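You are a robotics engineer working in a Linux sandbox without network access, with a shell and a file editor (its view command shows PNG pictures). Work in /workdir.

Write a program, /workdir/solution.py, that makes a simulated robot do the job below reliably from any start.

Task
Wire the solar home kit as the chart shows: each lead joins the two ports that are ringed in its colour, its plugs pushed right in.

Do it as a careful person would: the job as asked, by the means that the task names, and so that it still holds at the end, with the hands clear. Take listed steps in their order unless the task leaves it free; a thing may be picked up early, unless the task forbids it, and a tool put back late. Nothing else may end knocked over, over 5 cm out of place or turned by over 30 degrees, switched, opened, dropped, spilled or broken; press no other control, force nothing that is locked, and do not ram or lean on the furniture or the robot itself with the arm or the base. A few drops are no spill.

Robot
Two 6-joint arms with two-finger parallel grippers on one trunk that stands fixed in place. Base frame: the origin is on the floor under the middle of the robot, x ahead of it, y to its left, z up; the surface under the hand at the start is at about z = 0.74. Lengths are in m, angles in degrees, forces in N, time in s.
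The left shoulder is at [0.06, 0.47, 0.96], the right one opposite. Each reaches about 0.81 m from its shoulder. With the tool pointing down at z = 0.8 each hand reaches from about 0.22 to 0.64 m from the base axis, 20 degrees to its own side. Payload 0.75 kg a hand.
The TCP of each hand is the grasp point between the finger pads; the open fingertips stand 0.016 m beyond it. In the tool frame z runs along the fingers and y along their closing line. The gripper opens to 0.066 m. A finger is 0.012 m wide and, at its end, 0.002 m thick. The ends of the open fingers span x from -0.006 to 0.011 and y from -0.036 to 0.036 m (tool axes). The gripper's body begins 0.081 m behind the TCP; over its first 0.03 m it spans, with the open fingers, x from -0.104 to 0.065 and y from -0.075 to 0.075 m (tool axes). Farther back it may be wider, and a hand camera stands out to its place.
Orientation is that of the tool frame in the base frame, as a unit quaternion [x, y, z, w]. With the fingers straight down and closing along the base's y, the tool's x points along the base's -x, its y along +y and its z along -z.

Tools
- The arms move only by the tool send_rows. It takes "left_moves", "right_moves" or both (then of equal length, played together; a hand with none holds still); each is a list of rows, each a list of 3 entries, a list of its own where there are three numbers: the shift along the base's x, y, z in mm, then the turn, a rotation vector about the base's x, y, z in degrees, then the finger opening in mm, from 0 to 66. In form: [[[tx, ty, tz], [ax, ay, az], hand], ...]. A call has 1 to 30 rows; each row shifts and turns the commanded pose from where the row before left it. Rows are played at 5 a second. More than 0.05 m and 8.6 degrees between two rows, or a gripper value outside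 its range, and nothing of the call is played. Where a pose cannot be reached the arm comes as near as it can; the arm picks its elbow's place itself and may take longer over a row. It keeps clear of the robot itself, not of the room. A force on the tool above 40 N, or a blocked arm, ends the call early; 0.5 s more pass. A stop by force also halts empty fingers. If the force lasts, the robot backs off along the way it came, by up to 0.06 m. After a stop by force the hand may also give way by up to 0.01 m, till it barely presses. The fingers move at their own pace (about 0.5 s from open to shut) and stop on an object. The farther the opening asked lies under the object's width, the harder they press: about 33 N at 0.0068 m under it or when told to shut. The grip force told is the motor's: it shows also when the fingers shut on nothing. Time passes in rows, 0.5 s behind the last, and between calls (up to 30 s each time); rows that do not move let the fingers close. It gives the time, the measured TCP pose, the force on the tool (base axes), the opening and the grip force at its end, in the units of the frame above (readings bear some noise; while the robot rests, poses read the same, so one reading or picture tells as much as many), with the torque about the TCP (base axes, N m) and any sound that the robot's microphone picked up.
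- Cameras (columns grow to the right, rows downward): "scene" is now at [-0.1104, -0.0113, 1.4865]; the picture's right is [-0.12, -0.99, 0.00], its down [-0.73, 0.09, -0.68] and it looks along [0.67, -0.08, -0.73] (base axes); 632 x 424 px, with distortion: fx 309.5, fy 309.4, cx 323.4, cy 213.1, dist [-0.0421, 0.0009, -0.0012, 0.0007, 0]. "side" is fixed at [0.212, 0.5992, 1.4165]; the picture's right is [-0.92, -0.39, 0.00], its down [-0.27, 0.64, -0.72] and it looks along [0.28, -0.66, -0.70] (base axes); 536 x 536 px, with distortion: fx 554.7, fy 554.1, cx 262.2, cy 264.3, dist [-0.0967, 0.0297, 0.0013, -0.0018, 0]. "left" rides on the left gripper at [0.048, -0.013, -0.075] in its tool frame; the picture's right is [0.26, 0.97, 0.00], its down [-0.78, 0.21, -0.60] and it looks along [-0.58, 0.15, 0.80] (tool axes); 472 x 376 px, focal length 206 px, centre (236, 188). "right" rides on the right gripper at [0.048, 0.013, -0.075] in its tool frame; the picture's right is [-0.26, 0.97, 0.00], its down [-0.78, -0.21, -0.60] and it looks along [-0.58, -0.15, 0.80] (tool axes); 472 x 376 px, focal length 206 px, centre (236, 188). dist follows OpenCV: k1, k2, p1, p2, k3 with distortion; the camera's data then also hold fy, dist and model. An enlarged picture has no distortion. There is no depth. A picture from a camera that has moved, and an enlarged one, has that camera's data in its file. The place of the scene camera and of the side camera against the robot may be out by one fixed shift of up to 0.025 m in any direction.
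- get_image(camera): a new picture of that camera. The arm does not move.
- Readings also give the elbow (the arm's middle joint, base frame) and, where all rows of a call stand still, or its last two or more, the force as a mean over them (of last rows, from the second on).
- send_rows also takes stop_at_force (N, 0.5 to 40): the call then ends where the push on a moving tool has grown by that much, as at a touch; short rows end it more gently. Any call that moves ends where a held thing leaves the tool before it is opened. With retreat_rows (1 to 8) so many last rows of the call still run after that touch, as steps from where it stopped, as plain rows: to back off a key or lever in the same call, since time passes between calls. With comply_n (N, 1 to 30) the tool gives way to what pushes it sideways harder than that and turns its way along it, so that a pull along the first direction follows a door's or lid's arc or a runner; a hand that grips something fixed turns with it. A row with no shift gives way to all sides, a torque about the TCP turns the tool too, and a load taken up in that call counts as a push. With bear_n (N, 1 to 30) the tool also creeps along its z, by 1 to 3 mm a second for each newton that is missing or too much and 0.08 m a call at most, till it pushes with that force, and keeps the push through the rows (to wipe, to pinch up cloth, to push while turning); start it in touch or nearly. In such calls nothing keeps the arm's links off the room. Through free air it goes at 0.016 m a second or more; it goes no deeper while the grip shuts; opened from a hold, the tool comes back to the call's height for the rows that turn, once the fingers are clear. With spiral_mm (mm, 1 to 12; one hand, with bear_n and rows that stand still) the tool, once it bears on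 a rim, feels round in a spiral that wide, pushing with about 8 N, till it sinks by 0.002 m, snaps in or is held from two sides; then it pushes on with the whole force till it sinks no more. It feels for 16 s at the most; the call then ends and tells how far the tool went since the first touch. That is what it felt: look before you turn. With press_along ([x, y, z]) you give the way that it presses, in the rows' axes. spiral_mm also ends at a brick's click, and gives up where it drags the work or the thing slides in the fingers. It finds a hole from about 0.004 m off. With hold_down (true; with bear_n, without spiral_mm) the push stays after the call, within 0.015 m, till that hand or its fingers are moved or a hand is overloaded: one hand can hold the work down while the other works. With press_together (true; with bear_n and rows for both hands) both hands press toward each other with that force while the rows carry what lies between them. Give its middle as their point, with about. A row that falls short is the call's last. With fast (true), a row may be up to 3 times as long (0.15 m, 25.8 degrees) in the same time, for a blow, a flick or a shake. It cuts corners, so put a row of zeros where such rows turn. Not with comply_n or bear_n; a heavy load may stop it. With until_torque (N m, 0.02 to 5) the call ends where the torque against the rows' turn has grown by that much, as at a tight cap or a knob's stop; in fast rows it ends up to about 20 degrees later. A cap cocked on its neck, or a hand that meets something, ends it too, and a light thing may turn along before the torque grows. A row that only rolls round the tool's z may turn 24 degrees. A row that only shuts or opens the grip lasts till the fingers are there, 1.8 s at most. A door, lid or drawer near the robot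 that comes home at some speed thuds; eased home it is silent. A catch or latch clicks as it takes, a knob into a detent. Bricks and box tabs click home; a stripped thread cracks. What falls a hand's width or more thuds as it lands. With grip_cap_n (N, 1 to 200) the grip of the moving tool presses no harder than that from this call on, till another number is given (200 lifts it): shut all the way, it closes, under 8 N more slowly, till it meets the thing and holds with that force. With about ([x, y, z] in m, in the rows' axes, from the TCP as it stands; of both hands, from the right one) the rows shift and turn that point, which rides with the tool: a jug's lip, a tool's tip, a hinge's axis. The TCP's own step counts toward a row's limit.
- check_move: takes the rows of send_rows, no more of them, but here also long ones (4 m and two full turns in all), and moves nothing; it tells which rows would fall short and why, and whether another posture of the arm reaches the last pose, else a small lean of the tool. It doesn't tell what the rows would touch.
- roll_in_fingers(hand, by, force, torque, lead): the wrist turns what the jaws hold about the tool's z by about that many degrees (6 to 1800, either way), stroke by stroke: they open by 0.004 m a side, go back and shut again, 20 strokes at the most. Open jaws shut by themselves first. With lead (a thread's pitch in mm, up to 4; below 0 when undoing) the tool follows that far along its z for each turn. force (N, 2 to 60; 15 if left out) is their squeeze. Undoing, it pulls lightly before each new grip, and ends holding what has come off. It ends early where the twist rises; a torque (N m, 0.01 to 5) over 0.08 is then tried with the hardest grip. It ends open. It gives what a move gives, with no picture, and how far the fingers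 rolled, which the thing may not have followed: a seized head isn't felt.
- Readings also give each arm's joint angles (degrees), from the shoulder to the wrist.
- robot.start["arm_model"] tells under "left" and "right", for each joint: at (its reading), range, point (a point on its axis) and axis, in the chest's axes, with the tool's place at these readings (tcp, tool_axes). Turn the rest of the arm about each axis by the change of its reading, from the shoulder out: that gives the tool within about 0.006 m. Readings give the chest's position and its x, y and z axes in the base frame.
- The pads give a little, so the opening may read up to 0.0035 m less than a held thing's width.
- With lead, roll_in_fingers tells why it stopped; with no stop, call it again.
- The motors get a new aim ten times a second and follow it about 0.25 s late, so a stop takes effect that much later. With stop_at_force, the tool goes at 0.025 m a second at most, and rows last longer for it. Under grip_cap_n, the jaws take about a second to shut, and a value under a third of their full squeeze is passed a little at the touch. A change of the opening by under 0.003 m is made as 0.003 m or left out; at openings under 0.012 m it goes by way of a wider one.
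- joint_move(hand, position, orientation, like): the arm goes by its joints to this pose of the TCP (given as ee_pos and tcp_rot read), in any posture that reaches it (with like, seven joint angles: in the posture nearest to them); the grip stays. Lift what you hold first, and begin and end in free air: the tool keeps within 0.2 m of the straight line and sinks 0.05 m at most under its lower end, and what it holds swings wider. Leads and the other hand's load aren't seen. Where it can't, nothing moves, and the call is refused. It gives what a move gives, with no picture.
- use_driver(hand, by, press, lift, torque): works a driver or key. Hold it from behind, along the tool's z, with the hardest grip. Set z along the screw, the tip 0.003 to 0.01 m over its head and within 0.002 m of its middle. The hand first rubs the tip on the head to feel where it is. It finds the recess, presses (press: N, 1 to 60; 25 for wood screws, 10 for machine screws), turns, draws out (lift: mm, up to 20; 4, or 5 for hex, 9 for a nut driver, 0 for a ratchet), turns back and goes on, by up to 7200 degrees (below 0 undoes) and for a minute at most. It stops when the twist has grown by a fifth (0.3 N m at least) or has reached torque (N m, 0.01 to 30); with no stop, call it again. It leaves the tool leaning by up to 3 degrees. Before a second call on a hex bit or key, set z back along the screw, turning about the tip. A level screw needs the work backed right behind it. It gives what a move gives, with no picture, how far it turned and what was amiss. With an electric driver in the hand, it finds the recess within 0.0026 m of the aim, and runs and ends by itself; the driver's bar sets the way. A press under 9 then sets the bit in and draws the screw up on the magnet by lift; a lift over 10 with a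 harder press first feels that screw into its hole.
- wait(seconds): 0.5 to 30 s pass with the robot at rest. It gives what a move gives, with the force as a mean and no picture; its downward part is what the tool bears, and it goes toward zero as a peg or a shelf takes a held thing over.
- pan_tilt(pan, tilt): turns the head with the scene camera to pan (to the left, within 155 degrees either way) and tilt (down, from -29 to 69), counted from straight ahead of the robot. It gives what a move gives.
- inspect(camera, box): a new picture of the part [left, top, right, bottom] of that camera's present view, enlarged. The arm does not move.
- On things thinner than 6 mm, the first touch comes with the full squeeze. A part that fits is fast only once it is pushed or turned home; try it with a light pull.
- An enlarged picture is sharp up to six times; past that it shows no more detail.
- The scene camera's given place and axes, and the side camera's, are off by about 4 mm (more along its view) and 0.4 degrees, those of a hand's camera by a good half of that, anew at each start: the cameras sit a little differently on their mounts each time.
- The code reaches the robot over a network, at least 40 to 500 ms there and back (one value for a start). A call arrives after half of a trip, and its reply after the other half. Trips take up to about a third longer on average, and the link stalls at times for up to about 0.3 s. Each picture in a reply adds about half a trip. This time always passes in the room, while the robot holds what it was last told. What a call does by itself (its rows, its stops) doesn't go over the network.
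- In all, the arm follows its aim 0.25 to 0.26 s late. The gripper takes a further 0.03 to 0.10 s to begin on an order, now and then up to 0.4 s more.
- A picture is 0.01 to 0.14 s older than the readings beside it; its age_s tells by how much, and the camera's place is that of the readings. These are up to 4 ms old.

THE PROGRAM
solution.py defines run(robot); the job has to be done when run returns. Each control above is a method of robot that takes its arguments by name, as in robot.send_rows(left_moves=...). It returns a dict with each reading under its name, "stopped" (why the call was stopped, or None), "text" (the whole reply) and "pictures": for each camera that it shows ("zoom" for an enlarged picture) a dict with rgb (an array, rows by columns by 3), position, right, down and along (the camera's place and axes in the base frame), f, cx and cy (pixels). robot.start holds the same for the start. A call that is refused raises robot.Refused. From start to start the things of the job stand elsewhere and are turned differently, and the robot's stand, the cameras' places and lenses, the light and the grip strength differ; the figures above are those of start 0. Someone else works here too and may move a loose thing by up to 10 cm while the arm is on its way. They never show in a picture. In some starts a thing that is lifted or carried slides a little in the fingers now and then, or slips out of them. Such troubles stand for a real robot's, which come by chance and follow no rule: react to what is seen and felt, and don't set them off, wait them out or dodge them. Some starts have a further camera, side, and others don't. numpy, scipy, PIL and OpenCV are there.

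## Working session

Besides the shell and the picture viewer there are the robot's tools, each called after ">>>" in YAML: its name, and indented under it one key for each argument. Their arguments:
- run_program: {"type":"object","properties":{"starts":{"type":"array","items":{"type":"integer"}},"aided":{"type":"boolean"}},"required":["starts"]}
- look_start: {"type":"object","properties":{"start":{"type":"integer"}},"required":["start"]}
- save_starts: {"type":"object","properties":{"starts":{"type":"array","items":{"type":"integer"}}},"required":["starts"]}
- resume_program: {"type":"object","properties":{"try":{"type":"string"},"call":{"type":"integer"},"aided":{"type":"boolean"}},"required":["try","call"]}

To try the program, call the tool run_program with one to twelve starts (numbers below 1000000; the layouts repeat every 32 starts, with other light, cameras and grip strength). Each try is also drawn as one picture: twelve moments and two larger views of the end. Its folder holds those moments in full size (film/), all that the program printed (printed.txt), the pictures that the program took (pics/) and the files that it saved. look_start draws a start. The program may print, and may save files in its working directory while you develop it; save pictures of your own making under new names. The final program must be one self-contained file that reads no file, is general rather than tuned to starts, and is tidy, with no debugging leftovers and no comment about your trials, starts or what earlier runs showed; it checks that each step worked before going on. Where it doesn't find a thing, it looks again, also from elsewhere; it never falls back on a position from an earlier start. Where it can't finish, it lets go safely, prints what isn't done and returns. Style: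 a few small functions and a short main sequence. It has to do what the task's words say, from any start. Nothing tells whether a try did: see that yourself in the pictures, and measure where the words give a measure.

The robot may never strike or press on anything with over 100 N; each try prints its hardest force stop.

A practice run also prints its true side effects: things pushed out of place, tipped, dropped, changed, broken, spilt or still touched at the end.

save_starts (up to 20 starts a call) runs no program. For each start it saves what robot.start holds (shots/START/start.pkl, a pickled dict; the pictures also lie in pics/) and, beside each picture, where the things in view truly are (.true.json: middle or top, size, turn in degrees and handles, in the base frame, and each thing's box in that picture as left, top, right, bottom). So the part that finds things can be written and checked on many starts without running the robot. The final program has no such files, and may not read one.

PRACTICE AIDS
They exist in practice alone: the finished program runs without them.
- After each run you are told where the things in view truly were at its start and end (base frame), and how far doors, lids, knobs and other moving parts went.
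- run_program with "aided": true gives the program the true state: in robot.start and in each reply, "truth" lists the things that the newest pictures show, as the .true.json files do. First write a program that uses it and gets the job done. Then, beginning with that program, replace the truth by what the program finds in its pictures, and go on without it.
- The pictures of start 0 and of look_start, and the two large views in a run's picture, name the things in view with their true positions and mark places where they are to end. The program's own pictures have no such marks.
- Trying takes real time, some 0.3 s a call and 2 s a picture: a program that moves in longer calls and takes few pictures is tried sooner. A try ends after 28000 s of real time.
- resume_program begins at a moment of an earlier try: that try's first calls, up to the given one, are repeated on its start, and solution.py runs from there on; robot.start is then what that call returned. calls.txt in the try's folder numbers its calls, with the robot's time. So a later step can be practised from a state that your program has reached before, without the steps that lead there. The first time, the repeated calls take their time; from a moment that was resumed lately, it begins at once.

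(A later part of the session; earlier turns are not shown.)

>>> run_program:
  starts: [512,513,514,515,516,517,518,519,520,521,522,523]

```text
start 512: the program ran to its end; ended at 930 s after 684 calls; force stops 0; side effects: none; picture: runs/043_start512/film.png
truly, at the start (base frame, m): yellow test lead middle [0.37, 0.114, 0.743]; yellow plug middle [0.358, 0.284, 0.746], turned 4.0 degrees; yellow plug middle [0.382, -0.056, 0.746], turned -176.0 degrees; red test lead middle [0.289, 0.067, 0.743]; red plug middle [0.287, 0.237, 0.746], turned 0.0 degrees; red plug middle [0.289, -0.104, 0.746], turned -180.0 degrees; blue test lead middle [0.396, 0.022, 0.743]; blue plug middle [0.404, 0.193, 0.746], turned -3.0 degrees; blue plug middle [0.387, -0.148, 0.746], turned 177.0 degrees; green test lead middle [0.347, -0.092, 0.743]; green plug middle [0.346, 0.079, 0.746], turned 0.0 degrees; green plug middle [0.347, -0.263, 0.746], turned -180.0 degrees; white test lead middle [0.451, 0.032, 0.743]; white plug middle [0.45, 0.202, 0.746], turned 0.0 degrees; white plug middle [0.451, -0.139, 0.746], turned -180.0 degrees; wiring chart middle [0.667, -0.051, 0.904], turned -94.0 degrees
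truly, at the end (base frame, m): yellow test lead middle [0.384, 0.162, 0.756]; yellow plug middle [0.43, 0.285, 0.772], turned -55.0 degrees; yellow plug middle [0.488, 0.084, 0.772], turned -90.0 degrees; red test lead middle [0.395, 0.106, 0.757]; red plug middle [0.481, 0.171, 0.772], turned -82.0 degrees; red plug middle [0.488, 0.051, 0.772], turned -90.0 degrees; blue test lead middle [0.397, -0.038, 0.757]; blue plug middle [0.488, 0.018, 0.772], turned -90.0 degrees; blue plug middle [0.482, -0.116, 0.773], turned -96.0 degrees; green test lead middle [0.393, -0.09, 0.759]; green plug middle [0.488, -0.015, 0.772], turned -90.0 degrees; green plug middle [0.466, -0.191, 0.772], turned -109.0 degrees; white test lead middle [0.384, -0.129, 0.756]; white plug middle [0.487, -0.049, 0.772], turned -90.0 degrees; white plug middle [0.425, -0.256, 0.772], turned -128.0 degrees; lantern cell middle [0.302, -0.58, 0.756], turned -90.0 degrees
truly, parts that move: white flat box right front ear turns from 90 (shut) to 0 (open) degrees: -0 at the start, -0 to -0 on the way, -0 at the end

start 513: the program ran to its end; ended at 876 s after 713 calls; force stops 0; side effects: none; picture: runs/043_start513/film.png
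truly, at the start (base frame, m): yellow test lead middle [0.386, 0.055, 0.744]; yellow plug middle [0.374, 0.226, 0.746], turned 0.0 degrees; yellow plug middle [0.411, -0.114, 0.746], turned -167.0 degrees; red test lead middle [0.314, 0.026, 0.743]; red plug middle [0.319, 0.197, 0.746], turned -2.0 degrees; red plug middle [0.309, -0.145, 0.746], turned 178.0 degrees; blue test lead middle [0.406, -0.063, 0.743]; blue plug middle [0.406, 0.104, 0.746], turned 11.0 degrees; blue plug middle [0.394, -0.232, 0.746], turned 178.0 degrees; green test lead middle [0.351, -0.07, 0.743]; green plug middle [0.345, 0.1, 0.746], turned 2.0 degrees; green plug middle [0.356, -0.241, 0.746], turned -178.0 degrees; white test lead middle [0.448, 0.055, 0.743]; white plug middle [0.456, 0.225, 0.746], turned -3.0 degrees; white plug middle [0.439, -0.116, 0.746], turned 177.0 degrees; wiring chart middle [0.683, -0.043, 0.904], turned -88.0 degrees
truly, at the end (base frame, m): yellow test lead middle [0.384, 0.162, 0.756]; yellow plug middle [0.43, 0.284, 0.772], turned -55.0 degrees; yellow plug middle [0.488, 0.084, 0.772], turned -90.0 degrees; red test lead middle [0.395, 0.105, 0.757]; red plug middle [0.481, 0.171, 0.772], turned -82.0 degrees; red plug middle [0.488, 0.051, 0.772], turned -90.0 degrees; blue test lead middle [0.411, -0.019, 0.762]; blue plug middle [0.488, 0.018, 0.772], turned -90.0 degrees; blue plug middle [0.483, -0.116, 0.772], turned 120.0 degrees; green test lead middle [0.394, -0.09, 0.759]; green plug middle [0.488, -0.016, 0.772], turned -90.0 degrees; green plug middle [0.465, -0.191, 0.772], turned -110.0 degrees; white test lead middle [0.384, -0.129, 0.756]; white plug middle [0.487, -0.049, 0.772], turned -90.0 degrees; white plug middle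 [0.425, -0.256, 0.771], turned -128.0 degrees; lantern cell middle [0.301, -0.581, 0.756], turned -90.0 degrees
truly, parts that move: white flat box right front ear turns from 90 (shut) to 0 (open) degrees: -0 at the start, -0 to -0 on the way, -0 at the end

start 514: the program ran to its end; ended at 1095 s after 703 calls; force stops 0; side effects: none; picture: runs/043_start514/film.png
truly, at the start (base frame, m): yellow test lead middle [0.392, 0.032, 0.743]; yellow plug middle [0.383, 0.202, 0.746], turned 3.0 degrees; yellow plug middle [0.4, -0.139, 0.746], turned -177.0 degrees; red test lead middle [0.307, -0.018, 0.743]; red plug middle [0.326, 0.151, 0.746], turned -7.0 degrees; red plug middle [0.287, -0.188, 0.746], turned 173.0 degrees; blue test lead middle [0.419, -0.09, 0.743]; blue plug middle [0.424, 0.081, 0.746], turned -2.0 degrees; blue plug middle [0.411, -0.261, 0.746], turned 178.0 degrees; green test lead middle [0.348, -0.057, 0.743]; green plug middle [0.358, 0.113, 0.746], turned -4.0 degrees; green plug middle [0.336, -0.227, 0.746], turned 176.0 degrees; white test lead middle [0.454, -0.021, 0.743]; white plug middle [0.456, 0.149, 0.746], turned -1.0 degrees; white plug middle [0.451, -0.192, 0.746], turned 179.0 degrees; wiring chart middle [0.673, -0.092, 0.904], turned -88.0 degrees
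truly, at the end (base frame, m): yellow test lead middle [0.384, 0.111, 0.756]; yellow plug middle [0.43, 0.234, 0.772], turned -55.0 degrees; yellow plug middle [0.488, 0.033, 0.772], turned -90.0 degrees; red test lead middle [0.395, 0.056, 0.756]; red plug middle [0.481, 0.121, 0.771], turned -82.0 degrees; red plug middle [0.488, 0.001, 0.772], turned -90.0 degrees; blue test lead middle [0.396, -0.098, 0.759]; blue plug middle [0.488, -0.033, 0.772], turned -90.0 degrees; blue plug middle [0.483, -0.166, 0.772], turned -96.0 degrees; green test lead middle [0.394, -0.141, 0.759]; green plug middle [0.488, -0.066, 0.773], turned -89.0 degrees; green plug middle [0.465, -0.241, 0.772], turned -110.0 degrees; white test lead middle [0.385, -0.176, 0.756]; white plug middle [0.487, -0.099, 0.772], turned -90.0 degrees; white plug middle [0.425, -0.307, 0.772], turned -128.0 degrees; lantern cell middle [0.301, -0.631, 0.756], turned -90.0 degrees
truly, parts that move: white flat box right front ear turns from 90 (shut) to 0 (open) degrees: -0 at the start, -0 to -0 on the way, -0 at the end
something keeps the fingers off the plug

start 515: the program ran to its end; ended at 1023 s after 767 calls; force stops 0; side effects: none; picture: runs/043_start515/film.png
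truly, at the start (base frame, m): yellow test lead middle [0.432, -0.045, 0.743]; yellow plug middle [0.416, 0.125, 0.746], turned 5.0 degrees; yellow plug middle [0.447, -0.215, 0.746], turned -175.0 degrees; red test lead middle [0.376, -0.01, 0.743]; red plug middle [0.364, 0.16, 0.746], turned 4.0 degrees; red plug middle [0.402, -0.178, 0.746], turned -164.0 degrees; blue test lead middle [0.47, -0.143, 0.743]; blue plug middle [0.465, 0.028, 0.746], turned 2.0 degrees; blue plug middle [0.474, -0.314, 0.746], turned -178.0 degrees; green test lead middle [0.387, -0.147, 0.743]; green plug middle [0.414, 0.022, 0.746], turned -9.0 degrees; green plug middle [0.36, -0.316, 0.746], turned 172.0 degrees; white test lead middle [0.508, -0.055, 0.743]; white plug middle [0.498, 0.115, 0.746], turned 3.0 degrees; white plug middle [0.517, -0.225, 0.746], turned -177.0 degrees; wiring chart middle [0.735, -0.181, 0.904], turned -88.0 degrees
truly, at the end (base frame, m): yellow test lead middle [0.433, 0.061, 0.757]; yellow plug middle [0.48, 0.184, 0.772], turned -55.0 degrees; yellow plug middle [0.537, -0.017, 0.772], turned -90.0 degrees; red test lead middle [0.445, 0.006, 0.758]; red plug middle [0.531, 0.071, 0.772], turned -82.0 degrees; red plug middle [0.538, -0.05, 0.773], turned -90.0 degrees; blue test lead middle [0.447, -0.147, 0.761]; blue plug middle [0.537, -0.083, 0.772], turned -90.0 degrees; blue plug middle [0.532, -0.216, 0.772], turned -96.0 degrees; green test lead middle [0.451, -0.171, 0.76]; green plug middle [0.538, -0.115, 0.772], turned -91.0 degrees; green plug middle [0.515, -0.289, 0.772], turned -114.0 degrees; white test lead middle [0.434, -0.228, 0.756]; white plug middle [0.538, -0.149, 0.772], turned -90.0 degrees; white plug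 middle [0.475, -0.357, 0.772], turned -127.0 degrees; lantern cell middle [0.351, -0.681, 0.756], turned -90.0 degrees
truly, parts that move: white flat box right front ear turns from 90 (shut) to 0 (open) degrees: -0 at the start, -0 to -0 on the way, -0 at the end
something keeps the fingers off the plug

start 516: the program ran to its end; ended at 1359 s after 933 calls; force stops 0; side effects: none; picture: runs/043_start516/film.png
truly, at the start (base frame, m): yellow test lead middle [0.378, 0.102, 0.743]; yellow plug middle [0.381, 0.273, 0.746], turned -1.0 degrees; yellow plug middle [0.374, -0.069, 0.746], turned 179.0 degrees; red test lead middle [0.323, 0.116, 0.743]; red plug middle [0.315, 0.286, 0.746], turned 3.0 degrees; red plug middle [0.331, -0.055, 0.746], turned -177.0 degrees; blue test lead middle [0.415, -0.054, 0.743]; blue plug middle [0.423, 0.116, 0.746], turned -3.0 degrees; blue plug middle [0.407, -0.225, 0.746], turned 177.0 degrees; green test lead middle [0.356, -0.014, 0.743]; green plug middle [0.359, 0.156, 0.746], turned -1.0 degrees; green plug middle [0.353, -0.185, 0.746], turned 179.0 degrees; white test lead middle [0.455, 0.092, 0.743]; white plug middle [0.453, 0.262, 0.746], turned 1.0 degrees; white plug middle [0.456, -0.079, 0.746], turned -179.0 degrees; wiring chart middle [0.675, 0.005, 0.904], turned -91.0 degrees
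truly, at the end (base frame, m): yellow test lead middle [0.407, 0.192, 0.765]; yellow plug middle [0.43, 0.334, 0.772], turned -54.0 degrees; yellow plug middle [0.488, 0.134, 0.772], turned -90.0 degrees; red test lead middle [0.426, 0.122, 0.759]; red plug middle [0.481, 0.221, 0.772], turned -82.0 degrees; red plug middle [0.488, 0.101, 0.772], turned -90.0 degrees; blue test lead middle [0.41, 0.032, 0.76]; blue plug middle [0.488, 0.068, 0.772], turned -91.0 degrees; blue plug middle [0.483, -0.066, 0.772], turned -96.0 degrees; green test lead middle [0.393, -0.042, 0.758]; green plug middle [0.488, 0.035, 0.772], turned -90.0 degrees; green plug middle [0.466, -0.14, 0.772], turned -110.0 degrees; white test lead middle [0.384, -0.08, 0.755]; white plug middle [0.487, 0.001, 0.772], turned -90.0 degrees; white plug middle [0.426, -0.207, 0.772], turned -128.0 degrees; lantern cell middle [0.302, -0.53, 0.756], turned -90.0 degrees
something keeps the fingers off the plug
something keeps the fingers off the plug
something keeps the fingers off the plug
something keeps the fingers off the plug
something keeps the fingers off the plug
the blue plug does not lie as it seemed to

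start 517: the program ran to its end; ended at 986 s after 661 calls; force stops 0; side effects: none; picture: runs/043_start517/film.png
truly, at the start (base frame, m): yellow test lead middle [0.395, 0.053, 0.743]; yellow plug middle [0.406, 0.223, 0.746], turned -4.0 degrees; yellow plug middle [0.383, -0.117, 0.746], turned 176.0 degrees; red test lead middle [0.299, 0.014, 0.743]; red plug middle [0.288, 0.184, 0.746], turned 3.0 degrees; red plug middle [0.309, -0.157, 0.746], turned -177.0 degrees; blue test lead middle [0.421, -0.108, 0.743]; blue plug middle [0.466, 0.056, 0.746], turned -14.0 degrees; blue plug middle [0.373, -0.272, 0.746], turned 164.0 degrees; green test lead middle [0.358, -0.016, 0.743]; green plug middle [0.35, 0.154, 0.746], turned 3.0 degrees; green plug middle [0.366, -0.187, 0.746], turned -177.0 degrees; white test lead middle [0.438, 0.052, 0.743]; white plug middle [0.442, 0.222, 0.746], turned -1.0 degrees; white plug middle [0.437, -0.119, 0.746], turned -178.0 degrees; wiring chart middle [0.681, 0.0, 0.904], turned -90.0 degrees
truly, at the end (base frame, m): yellow test lead middle [0.384, 0.162, 0.756]; yellow plug middle [0.43, 0.284, 0.772], turned -55.0 degrees; yellow plug middle [0.488, 0.084, 0.772], turned -90.0 degrees; red test lead middle [0.395, 0.106, 0.757]; red plug middle [0.481, 0.171, 0.772], turned -82.0 degrees; red plug middle [0.488, 0.051, 0.772], turned -91.0 degrees; blue test lead middle [0.397, -0.041, 0.757]; blue plug middle [0.487, 0.017, 0.773], turned -89.0 degrees; blue plug middle [0.483, -0.116, 0.772], turned -96.0 degrees; green test lead middle [0.393, -0.09, 0.759]; green plug middle [0.488, -0.016, 0.772], turned -89.0 degrees; green plug middle [0.466, -0.191, 0.772], turned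 -110.0 degrees; white test lead middle [0.385, -0.127, 0.756]; white plug middle [0.487, -0.049, 0.772], turned -90.0 degrees; white plug middle [0.425, -0.257, 0.772], turned -128.0 degrees; lantern cell middle [0.301, -0.581, 0.756], turned -90.0 degrees

start 518: the program ran to its end; ended at 737 s after 618 calls; force stops 0; side effects: none; picture: runs/043_start518/film.png
truly, at the start (base frame, m): yellow test lead middle [0.395, 0.12, 0.743]; yellow plug middle [0.397, 0.29, 0.746], turned -1.0 degrees; yellow plug middle [0.391, -0.051, 0.746], turned 179.0 degrees; red test lead middle [0.327, 0.074, 0.743]; red plug middle [0.327, 0.245, 0.746], turned 0.0 degrees; red plug middle [0.326, -0.097, 0.746], turned 180.0 degrees; blue test lead middle [0.43, 0.031, 0.743]; blue plug middle [0.419, 0.201, 0.746], turned 4.0 degrees; blue plug middle [0.44, -0.14, 0.746], turned -176.0 degrees; green test lead middle [0.365, -0.011, 0.743]; green plug middle [0.347, 0.158, 0.746], turned 6.0 degrees; green plug middle [0.382, -0.181, 0.746], turned -174.0 degrees; white test lead middle [0.458, 0.095, 0.743]; white plug middle [0.466, 0.265, 0.746], turned -3.0 degrees; white plug middle [0.449, -0.076, 0.746], turned 177.0 degrees; wiring chart middle [0.68, 0.103, 0.904], turned -85.0 degrees
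truly, at the end (base frame, m): yellow test lead middle [0.384, 0.212, 0.756]; yellow plug middle [0.43, 0.334, 0.772], turned -55.0 degrees; yellow plug middle [0.488, 0.134, 0.772], turned -90.0 degrees; red test lead middle [0.395, 0.155, 0.757]; red plug middle [0.481, 0.221, 0.772], turned -82.0 degrees; red plug middle [0.488, 0.1, 0.772], turned -90.0 degrees; blue test lead middle [0.397, 0.011, 0.756]; blue plug middle [0.488, 0.068, 0.772], turned -90.0 degrees; blue plug middle [0.482, -0.066, 0.772], turned -96.0 degrees; green test lead middle [0.393, -0.04, 0.759]; green plug middle [0.488, 0.035, 0.772], turned -90.0 degrees; green plug middle [0.466, -0.141, 0.772], turned -110.0 degrees; white test lead middle [0.387, -0.075, 0.757]; white plug middle [0.488, 0.002, 0.772], turned -90.0 degrees; white plug middle [0.426, -0.207, 0.772], turned -128.0 degrees; lantern cell middle [0.301, -0.531, 0.756], turned -90.0 degrees

start 519: the program ran to its end; ended at 697 s after 595 calls; force stops 0; side effects: none; picture: runs/043_start519/film.png
truly, at the start (base frame, m): yellow test lead middle [0.404, 0.062, 0.743]; yellow plug middle [0.426, 0.231, 0.746], turned -6.0 degrees; yellow plug middle [0.382, -0.107, 0.746], turned 175.0 degrees; red test lead middle [0.296, 0.11, 0.743]; red plug middle [0.3, 0.28, 0.746], turned -1.0 degrees; red plug middle [0.296, -0.061, 0.746], turned 180.0 degrees; blue test lead middle [0.409, -0.031, 0.743]; blue plug middle [0.407, 0.14, 0.746], turned 0.0 degrees; blue plug middle [0.407, -0.202, 0.746], turned 180.0 degrees; green test lead middle [0.324, -0.052, 0.743]; green plug middle [0.34, 0.117, 0.746], turned -11.0 degrees; green plug middle [0.332, -0.222, 0.746], turned -174.0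 degrees; white test lead middle [0.456, 0.04, 0.743]; white plug middle [0.461, 0.21, 0.746], turned -2.0 degrees; white plug middle [0.45, -0.131, 0.746], turned 178.0 degrees; wiring chart middle [0.697, 0.01, 0.904], turned -89.0 degrees
truly, at the end (base frame, m): yellow test lead middle [0.384, 0.162, 0.756]; yellow plug middle [0.43, 0.284, 0.772], turned -55.0 degrees; yellow plug middle [0.488, 0.084, 0.772], turned -90.0 degrees; red test lead middle [0.395, 0.106, 0.757]; red plug middle [0.481, 0.171, 0.772], turned -82.0 degrees; red plug middle [0.488, 0.051, 0.772], turned -90.0 degrees; blue test lead middle [0.42, -0.018, 0.758]; blue plug middle [0.488, 0.018, 0.772], turned -90.0 degrees; blue plug middle [0.483, -0.116, 0.772], turned 171.0 degrees; green test lead middle [0.393, -0.091, 0.76]; green plug middle [0.488, -0.016, 0.772], turned -89.0 degrees; green plug middle [0.466, -0.191, 0.772], turned -110.0 degrees; white test lead middle [0.385, -0.127, 0.756]; white plug middle [0.488, -0.049, 0.772], turned -90.0 degrees; white plug middle [0.426, -0.257, 0.772], turned -128.0 degrees; lantern cell middle [0.302, -0.58, 0.756], turned -90.0 degrees
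truly, parts that move: white flat box right front ear turns from 90 (shut) to 0 (open) degrees: -0 at the start, -0 to -0 on the way, -0 at the end

start 520: the program ran to its end; ended at 1028 s after 751 calls; force stops 0; side effects: none; picture: runs/043_start520/film.png
truly, at the start (base frame, m): yellow test lead middle [0.373, 0.053, 0.743]; yellow plug middle [0.37, 0.224, 0.746], turned 1.0 degrees; yellow plug middle [0.376, -0.118, 0.746], turned -179.0 degrees; red test lead middle [0.323, 0.116, 0.743]; red plug middle [0.32, 0.286, 0.746], turned 3.0 degrees; red plug middle [0.306, -0.054, 0.746], turned 170.0 degrees; blue test lead middle [0.408, -0.028, 0.743]; blue plug middle [0.418, 0.143, 0.746], turned -4.0 degrees; blue plug middle [0.396, -0.198, 0.746], turned 176.0 degrees; green test lead middle [0.345, -0.077, 0.743]; green plug middle [0.342, 0.093, 0.746], turned 2.0 degrees; green plug middle [0.346, -0.247, 0.746], turned -179.0 degrees; white test lead middle [0.444, 0.055, 0.743]; white plug middle [0.451, 0.225, 0.746], turned -3.0 degrees; white plug middle [0.436, -0.116, 0.746], turned 177.0 degrees; wiring chart middle [0.666, -0.11, 0.904], turned -96.0 degrees
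truly, at the end (base frame, m): yellow test lead middle [0.384, 0.163, 0.757]; yellow plug middle [0.43, 0.284, 0.772], turned -55.0 degrees; yellow plug middle [0.488, 0.084, 0.772], turned -90.0 degrees; red test lead middle [0.395, 0.105, 0.757]; red plug middle [0.481, 0.171, 0.772], turned -82.0 degrees; red plug middle [0.488, 0.051, 0.772], turned -90.0 degrees; blue test lead middle [0.397, -0.041, 0.757]; blue plug middle [0.488, 0.018, 0.772], turned -91.0 degrees; blue plug middle [0.483, -0.116, 0.772], turned -96.0 degrees; green test lead middle [0.393, -0.089, 0.759]; green plug middle [0.488, -0.016, 0.772], turned -90.0 degrees; green plug middle [0.466, -0.191, 0.772], turned -110.0 degrees; white test lead middle [0.384, -0.128, 0.756]; white plug middle [0.487, -0.049, 0.772], turned -90.0 degrees; white plug middle [0.425, -0.257, 0.772], turned -128.0 degrees; lantern cell middle [0.301, -0.581, 0.756], turned -90.0 degrees
truly, parts that move: white flat box right front ear turns from 90 (shut) to 0 (open) degrees: -0 at the start, -0 to -0 on the way, -0 at the end

start 521: the program ran to its end; ended at 1016 s after 784 calls; force stops 0; side effects: none; picture: runs/043_start521/film.png
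truly, at the start (base frame, m): yellow test lead middle [0.396, 0.096, 0.743]; yellow plug middle [0.391, 0.266, 0.746], turned 1.0 degrees; yellow plug middle [0.399, -0.075, 0.746], turned -178.0 degrees; red test lead middle [0.325, 0.1, 0.744]; red plug middle [0.341, 0.268, 0.746], turned -13.0 degrees; red plug middle [0.333, -0.069, 0.746], turned -180.0 degrees; blue test lead middle [0.414, -0.056, 0.743]; blue plug middle [0.419, 0.115, 0.746], turned -2.0 degrees; blue plug middle [0.407, -0.227, 0.746], turned 178.0 degrees; green test lead middle [0.329, 0.007, 0.743]; green plug middle [0.357, 0.173, 0.746], turned -2.0 degrees; green plug middle [0.308, -0.161, 0.746], turned 177.0 degrees; white test lead middle [0.458, 0.048, 0.743]; white plug middle [0.448, 0.218, 0.746], turned 3.0 degrees; white plug middle [0.467, -0.122, 0.746], turned -177.0 degrees; wiring chart middle [0.691, -0.018, 0.904], turned -91.0 degrees
truly, at the end (base frame, m): yellow test lead middle [0.384, 0.161, 0.756]; yellow plug middle [0.43, 0.284, 0.771], turned -55.0 degrees; yellow plug middle [0.488, 0.084, 0.772], turned -90.0 degrees; red test lead middle [0.395, 0.107, 0.757]; red plug middle [0.481, 0.171, 0.772], turned -83.0 degrees; red plug middle [0.488, 0.051, 0.772], turned -90.0 degrees; blue test lead middle [0.397, -0.038, 0.757]; blue plug middle [0.488, 0.018, 0.772], turned -90.0 degrees; blue plug middle [0.483, -0.116, 0.772], turned -96.0 degrees; green test lead middle [0.396, -0.081, 0.759]; green plug middle [0.488, -0.015, 0.772], turned -90.0 degrees; green plug middle [0.466, -0.19, 0.772], turned -111.0 degrees; white test lead middle [0.386, -0.137, 0.759]; white plug middle [0.488, -0.049, 0.772], turned -90.0 degrees; white plug middle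 [0.425, -0.257, 0.772], turned -128.0 degrees; lantern cell middle [0.301, -0.581, 0.756], turned -90.0 degrees
truly, parts that move: white flat box right front ear turns from 90 (shut) to 0 (open) degrees: -0 at the start, -0 to -0 on the way, -0 at the end
something keeps the fingers off the plug

start 522: the program ran to its end; ended at 848 s after 738 calls; force stops 0; side effects: none; picture: runs/043_start522/film.png
truly, at the start (base frame, m): yellow test lead middle [0.368, 0.11, 0.743]; yellow plug middle [0.364, 0.28, 0.746], turned 1.0 degrees; yellow plug middle [0.371, -0.061, 0.746], turned -179.0 degrees; red test lead middle [0.3, 0.037, 0.743]; red plug middle [0.299, 0.207, 0.746], turned 0.0 degrees; red plug middle [0.3, -0.134, 0.746], turned -180.0 degrees; blue test lead middle [0.415, -0.052, 0.743]; blue plug middle [0.421, 0.118, 0.746], turned -2.0 degrees; blue plug middle [0.408, -0.223, 0.746], turned 178.0 degrees; green test lead middle [0.362, -0.126, 0.743]; green plug middle [0.348, 0.044, 0.746], turned 5.0 degrees; green plug middle [0.376, -0.296, 0.746], turned -175.0 degrees; white test lead middle [0.435, 0.054, 0.743]; white plug middle [0.427, 0.224, 0.746], turned 2.0 degrees; white plug middle [0.442, -0.117, 0.746], turned -178.0 degrees; wiring chart middle [0.693, -0.054, 0.904], turned -90.0 degrees
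truly, at the end (base frame, m): yellow test lead middle [0.384, 0.162, 0.755]; yellow plug middle [0.43, 0.284, 0.772], turned -55.0 degrees; yellow plug middle [0.488, 0.084, 0.772], turned -90.0 degrees; red test lead middle [0.394, 0.106, 0.756]; red plug middle [0.481, 0.171, 0.772], turned -82.0 degrees; red plug middle [0.488, 0.051, 0.772], turned -90.0 degrees; blue test lead middle [0.398, -0.038, 0.757]; blue plug middle [0.488, 0.018, 0.772], turned -90.0 degrees; blue plug middle [0.483, -0.116, 0.772], turned -96.0 degrees; green test lead middle [0.393, -0.09, 0.759]; green plug middle [0.488, -0.016, 0.772], turned -89.0 degrees; green plug middle [0.466, -0.191, 0.772], turned -110.0 degrees; white test lead middle [0.384, -0.129, 0.756]; white plug middle [0.487, -0.049, 0.772], turned -90.0 degrees; white plug middle [0.426, -0.257, 0.772], turned -128.0 degrees; lantern cell middle [0.302, -0.58, 0.756], turned -90.0 degrees
truly, parts that move: white flat box right front ear turns from 90 (shut) to 0 (open) degrees: -0 at the start, -0 to -0 on the way, -0 at the end

start 523: the program ran to its end; ended at 761 s after 701 calls; force stops 0; side effects: none; picture: runs/043_start523/film.png
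truly, at the start (base frame, m): yellow test lead middle [0.362, 0.213, 0.743]; yellow plug middle [0.343, 0.383, 0.746], turned 7.0 degrees; yellow plug middle [0.376, 0.043, 0.746], turned -174.0 degrees; red test lead middle [0.298, 0.195, 0.743]; red plug middle [0.287, 0.366, 0.746], turned 3.0 degrees; red plug middle [0.308, 0.025, 0.746], turned -177.0 degrees; blue test lead middle [0.408, 0.059, 0.743]; blue plug middle [0.414, 0.23, 0.746], turned -2.0 degrees; blue plug middle [0.4, -0.112, 0.746], turned 178.0 degrees; green test lead middle [0.348, 0.119, 0.743]; green plug middle [0.347, 0.29, 0.746], turned -2.0 degrees; green plug middle [0.348, -0.052, 0.746], turned -180.0 degrees; white test lead middle [0.434, 0.168, 0.743]; white plug middle [0.425, 0.338, 0.746], turned 3.0 degrees; white plug middle [0.442, -0.002, 0.746], turned -177.0 degrees; wiring chart middle [0.692, 0.161, 0.904], turned -89.0 degrees
truly, at the end (base frame, m): yellow test lead middle [0.384, 0.261, 0.756]; yellow plug middle [0.43, 0.384, 0.772], turned -55.0 degrees; yellow plug middle [0.488, 0.184, 0.772], turned -90.0 degrees; red test lead middle [0.394, 0.206, 0.756]; red plug middle [0.481, 0.271, 0.771], turned -83.0 degrees; red plug middle [0.488, 0.151, 0.772], turned -90.0 degrees; blue test lead middle [0.398, 0.062, 0.757]; blue plug middle [0.488, 0.118, 0.772], turned -91.0 degrees; blue plug middle [0.483, -0.016, 0.772], turned -97.0 degrees; green test lead middle [0.393, 0.011, 0.758]; green plug middle [0.488, 0.085, 0.772], turned -91.0 degrees; green plug middle [0.466, -0.09, 0.772], turned -111.0 degrees; white test lead middle [0.384, -0.029, 0.756]; white plug middle [0.488, 0.052, 0.772], turned -90.0 degrees; white plug middle [0.425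, -0.157, 0.772], turned -128.0 degrees; dimmer board middle [0.315, -0.557, 0.777], turned -90.0 degrees
```

```bash
cd /workdir && cp solution.py v7/solution_final.py && ls runs/043_start516 runs/043_start516/film | head -50
```

```text
runs/043_start516:
calls.txt
film
film.png
pics
printed.txt
solution.py

runs/043_start516/film:
00_0s.png
01_72s.png
02_159s.png
03_235s.png
04_416s.png
05_593s.png
06_701s.png
07_882s.png
08_1074s.png
09_1148s.png
10_1282s.png
11_1359s.png
```

View /workdir/runs/043_start516/film.png

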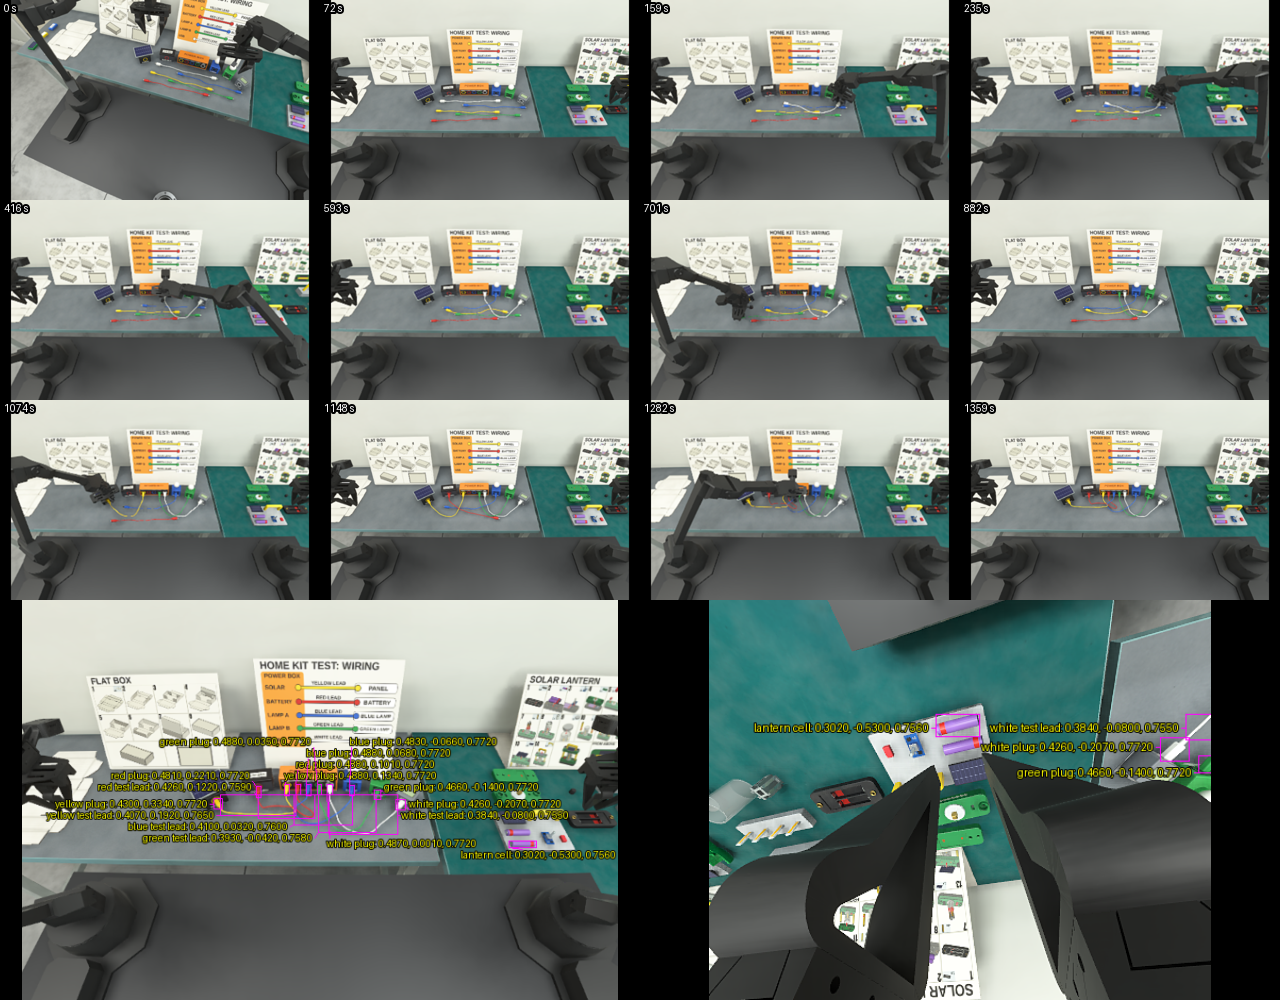

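```bash
cd /workdir && ./build.sh arm.py job.py && echo built
```

```text
built
```

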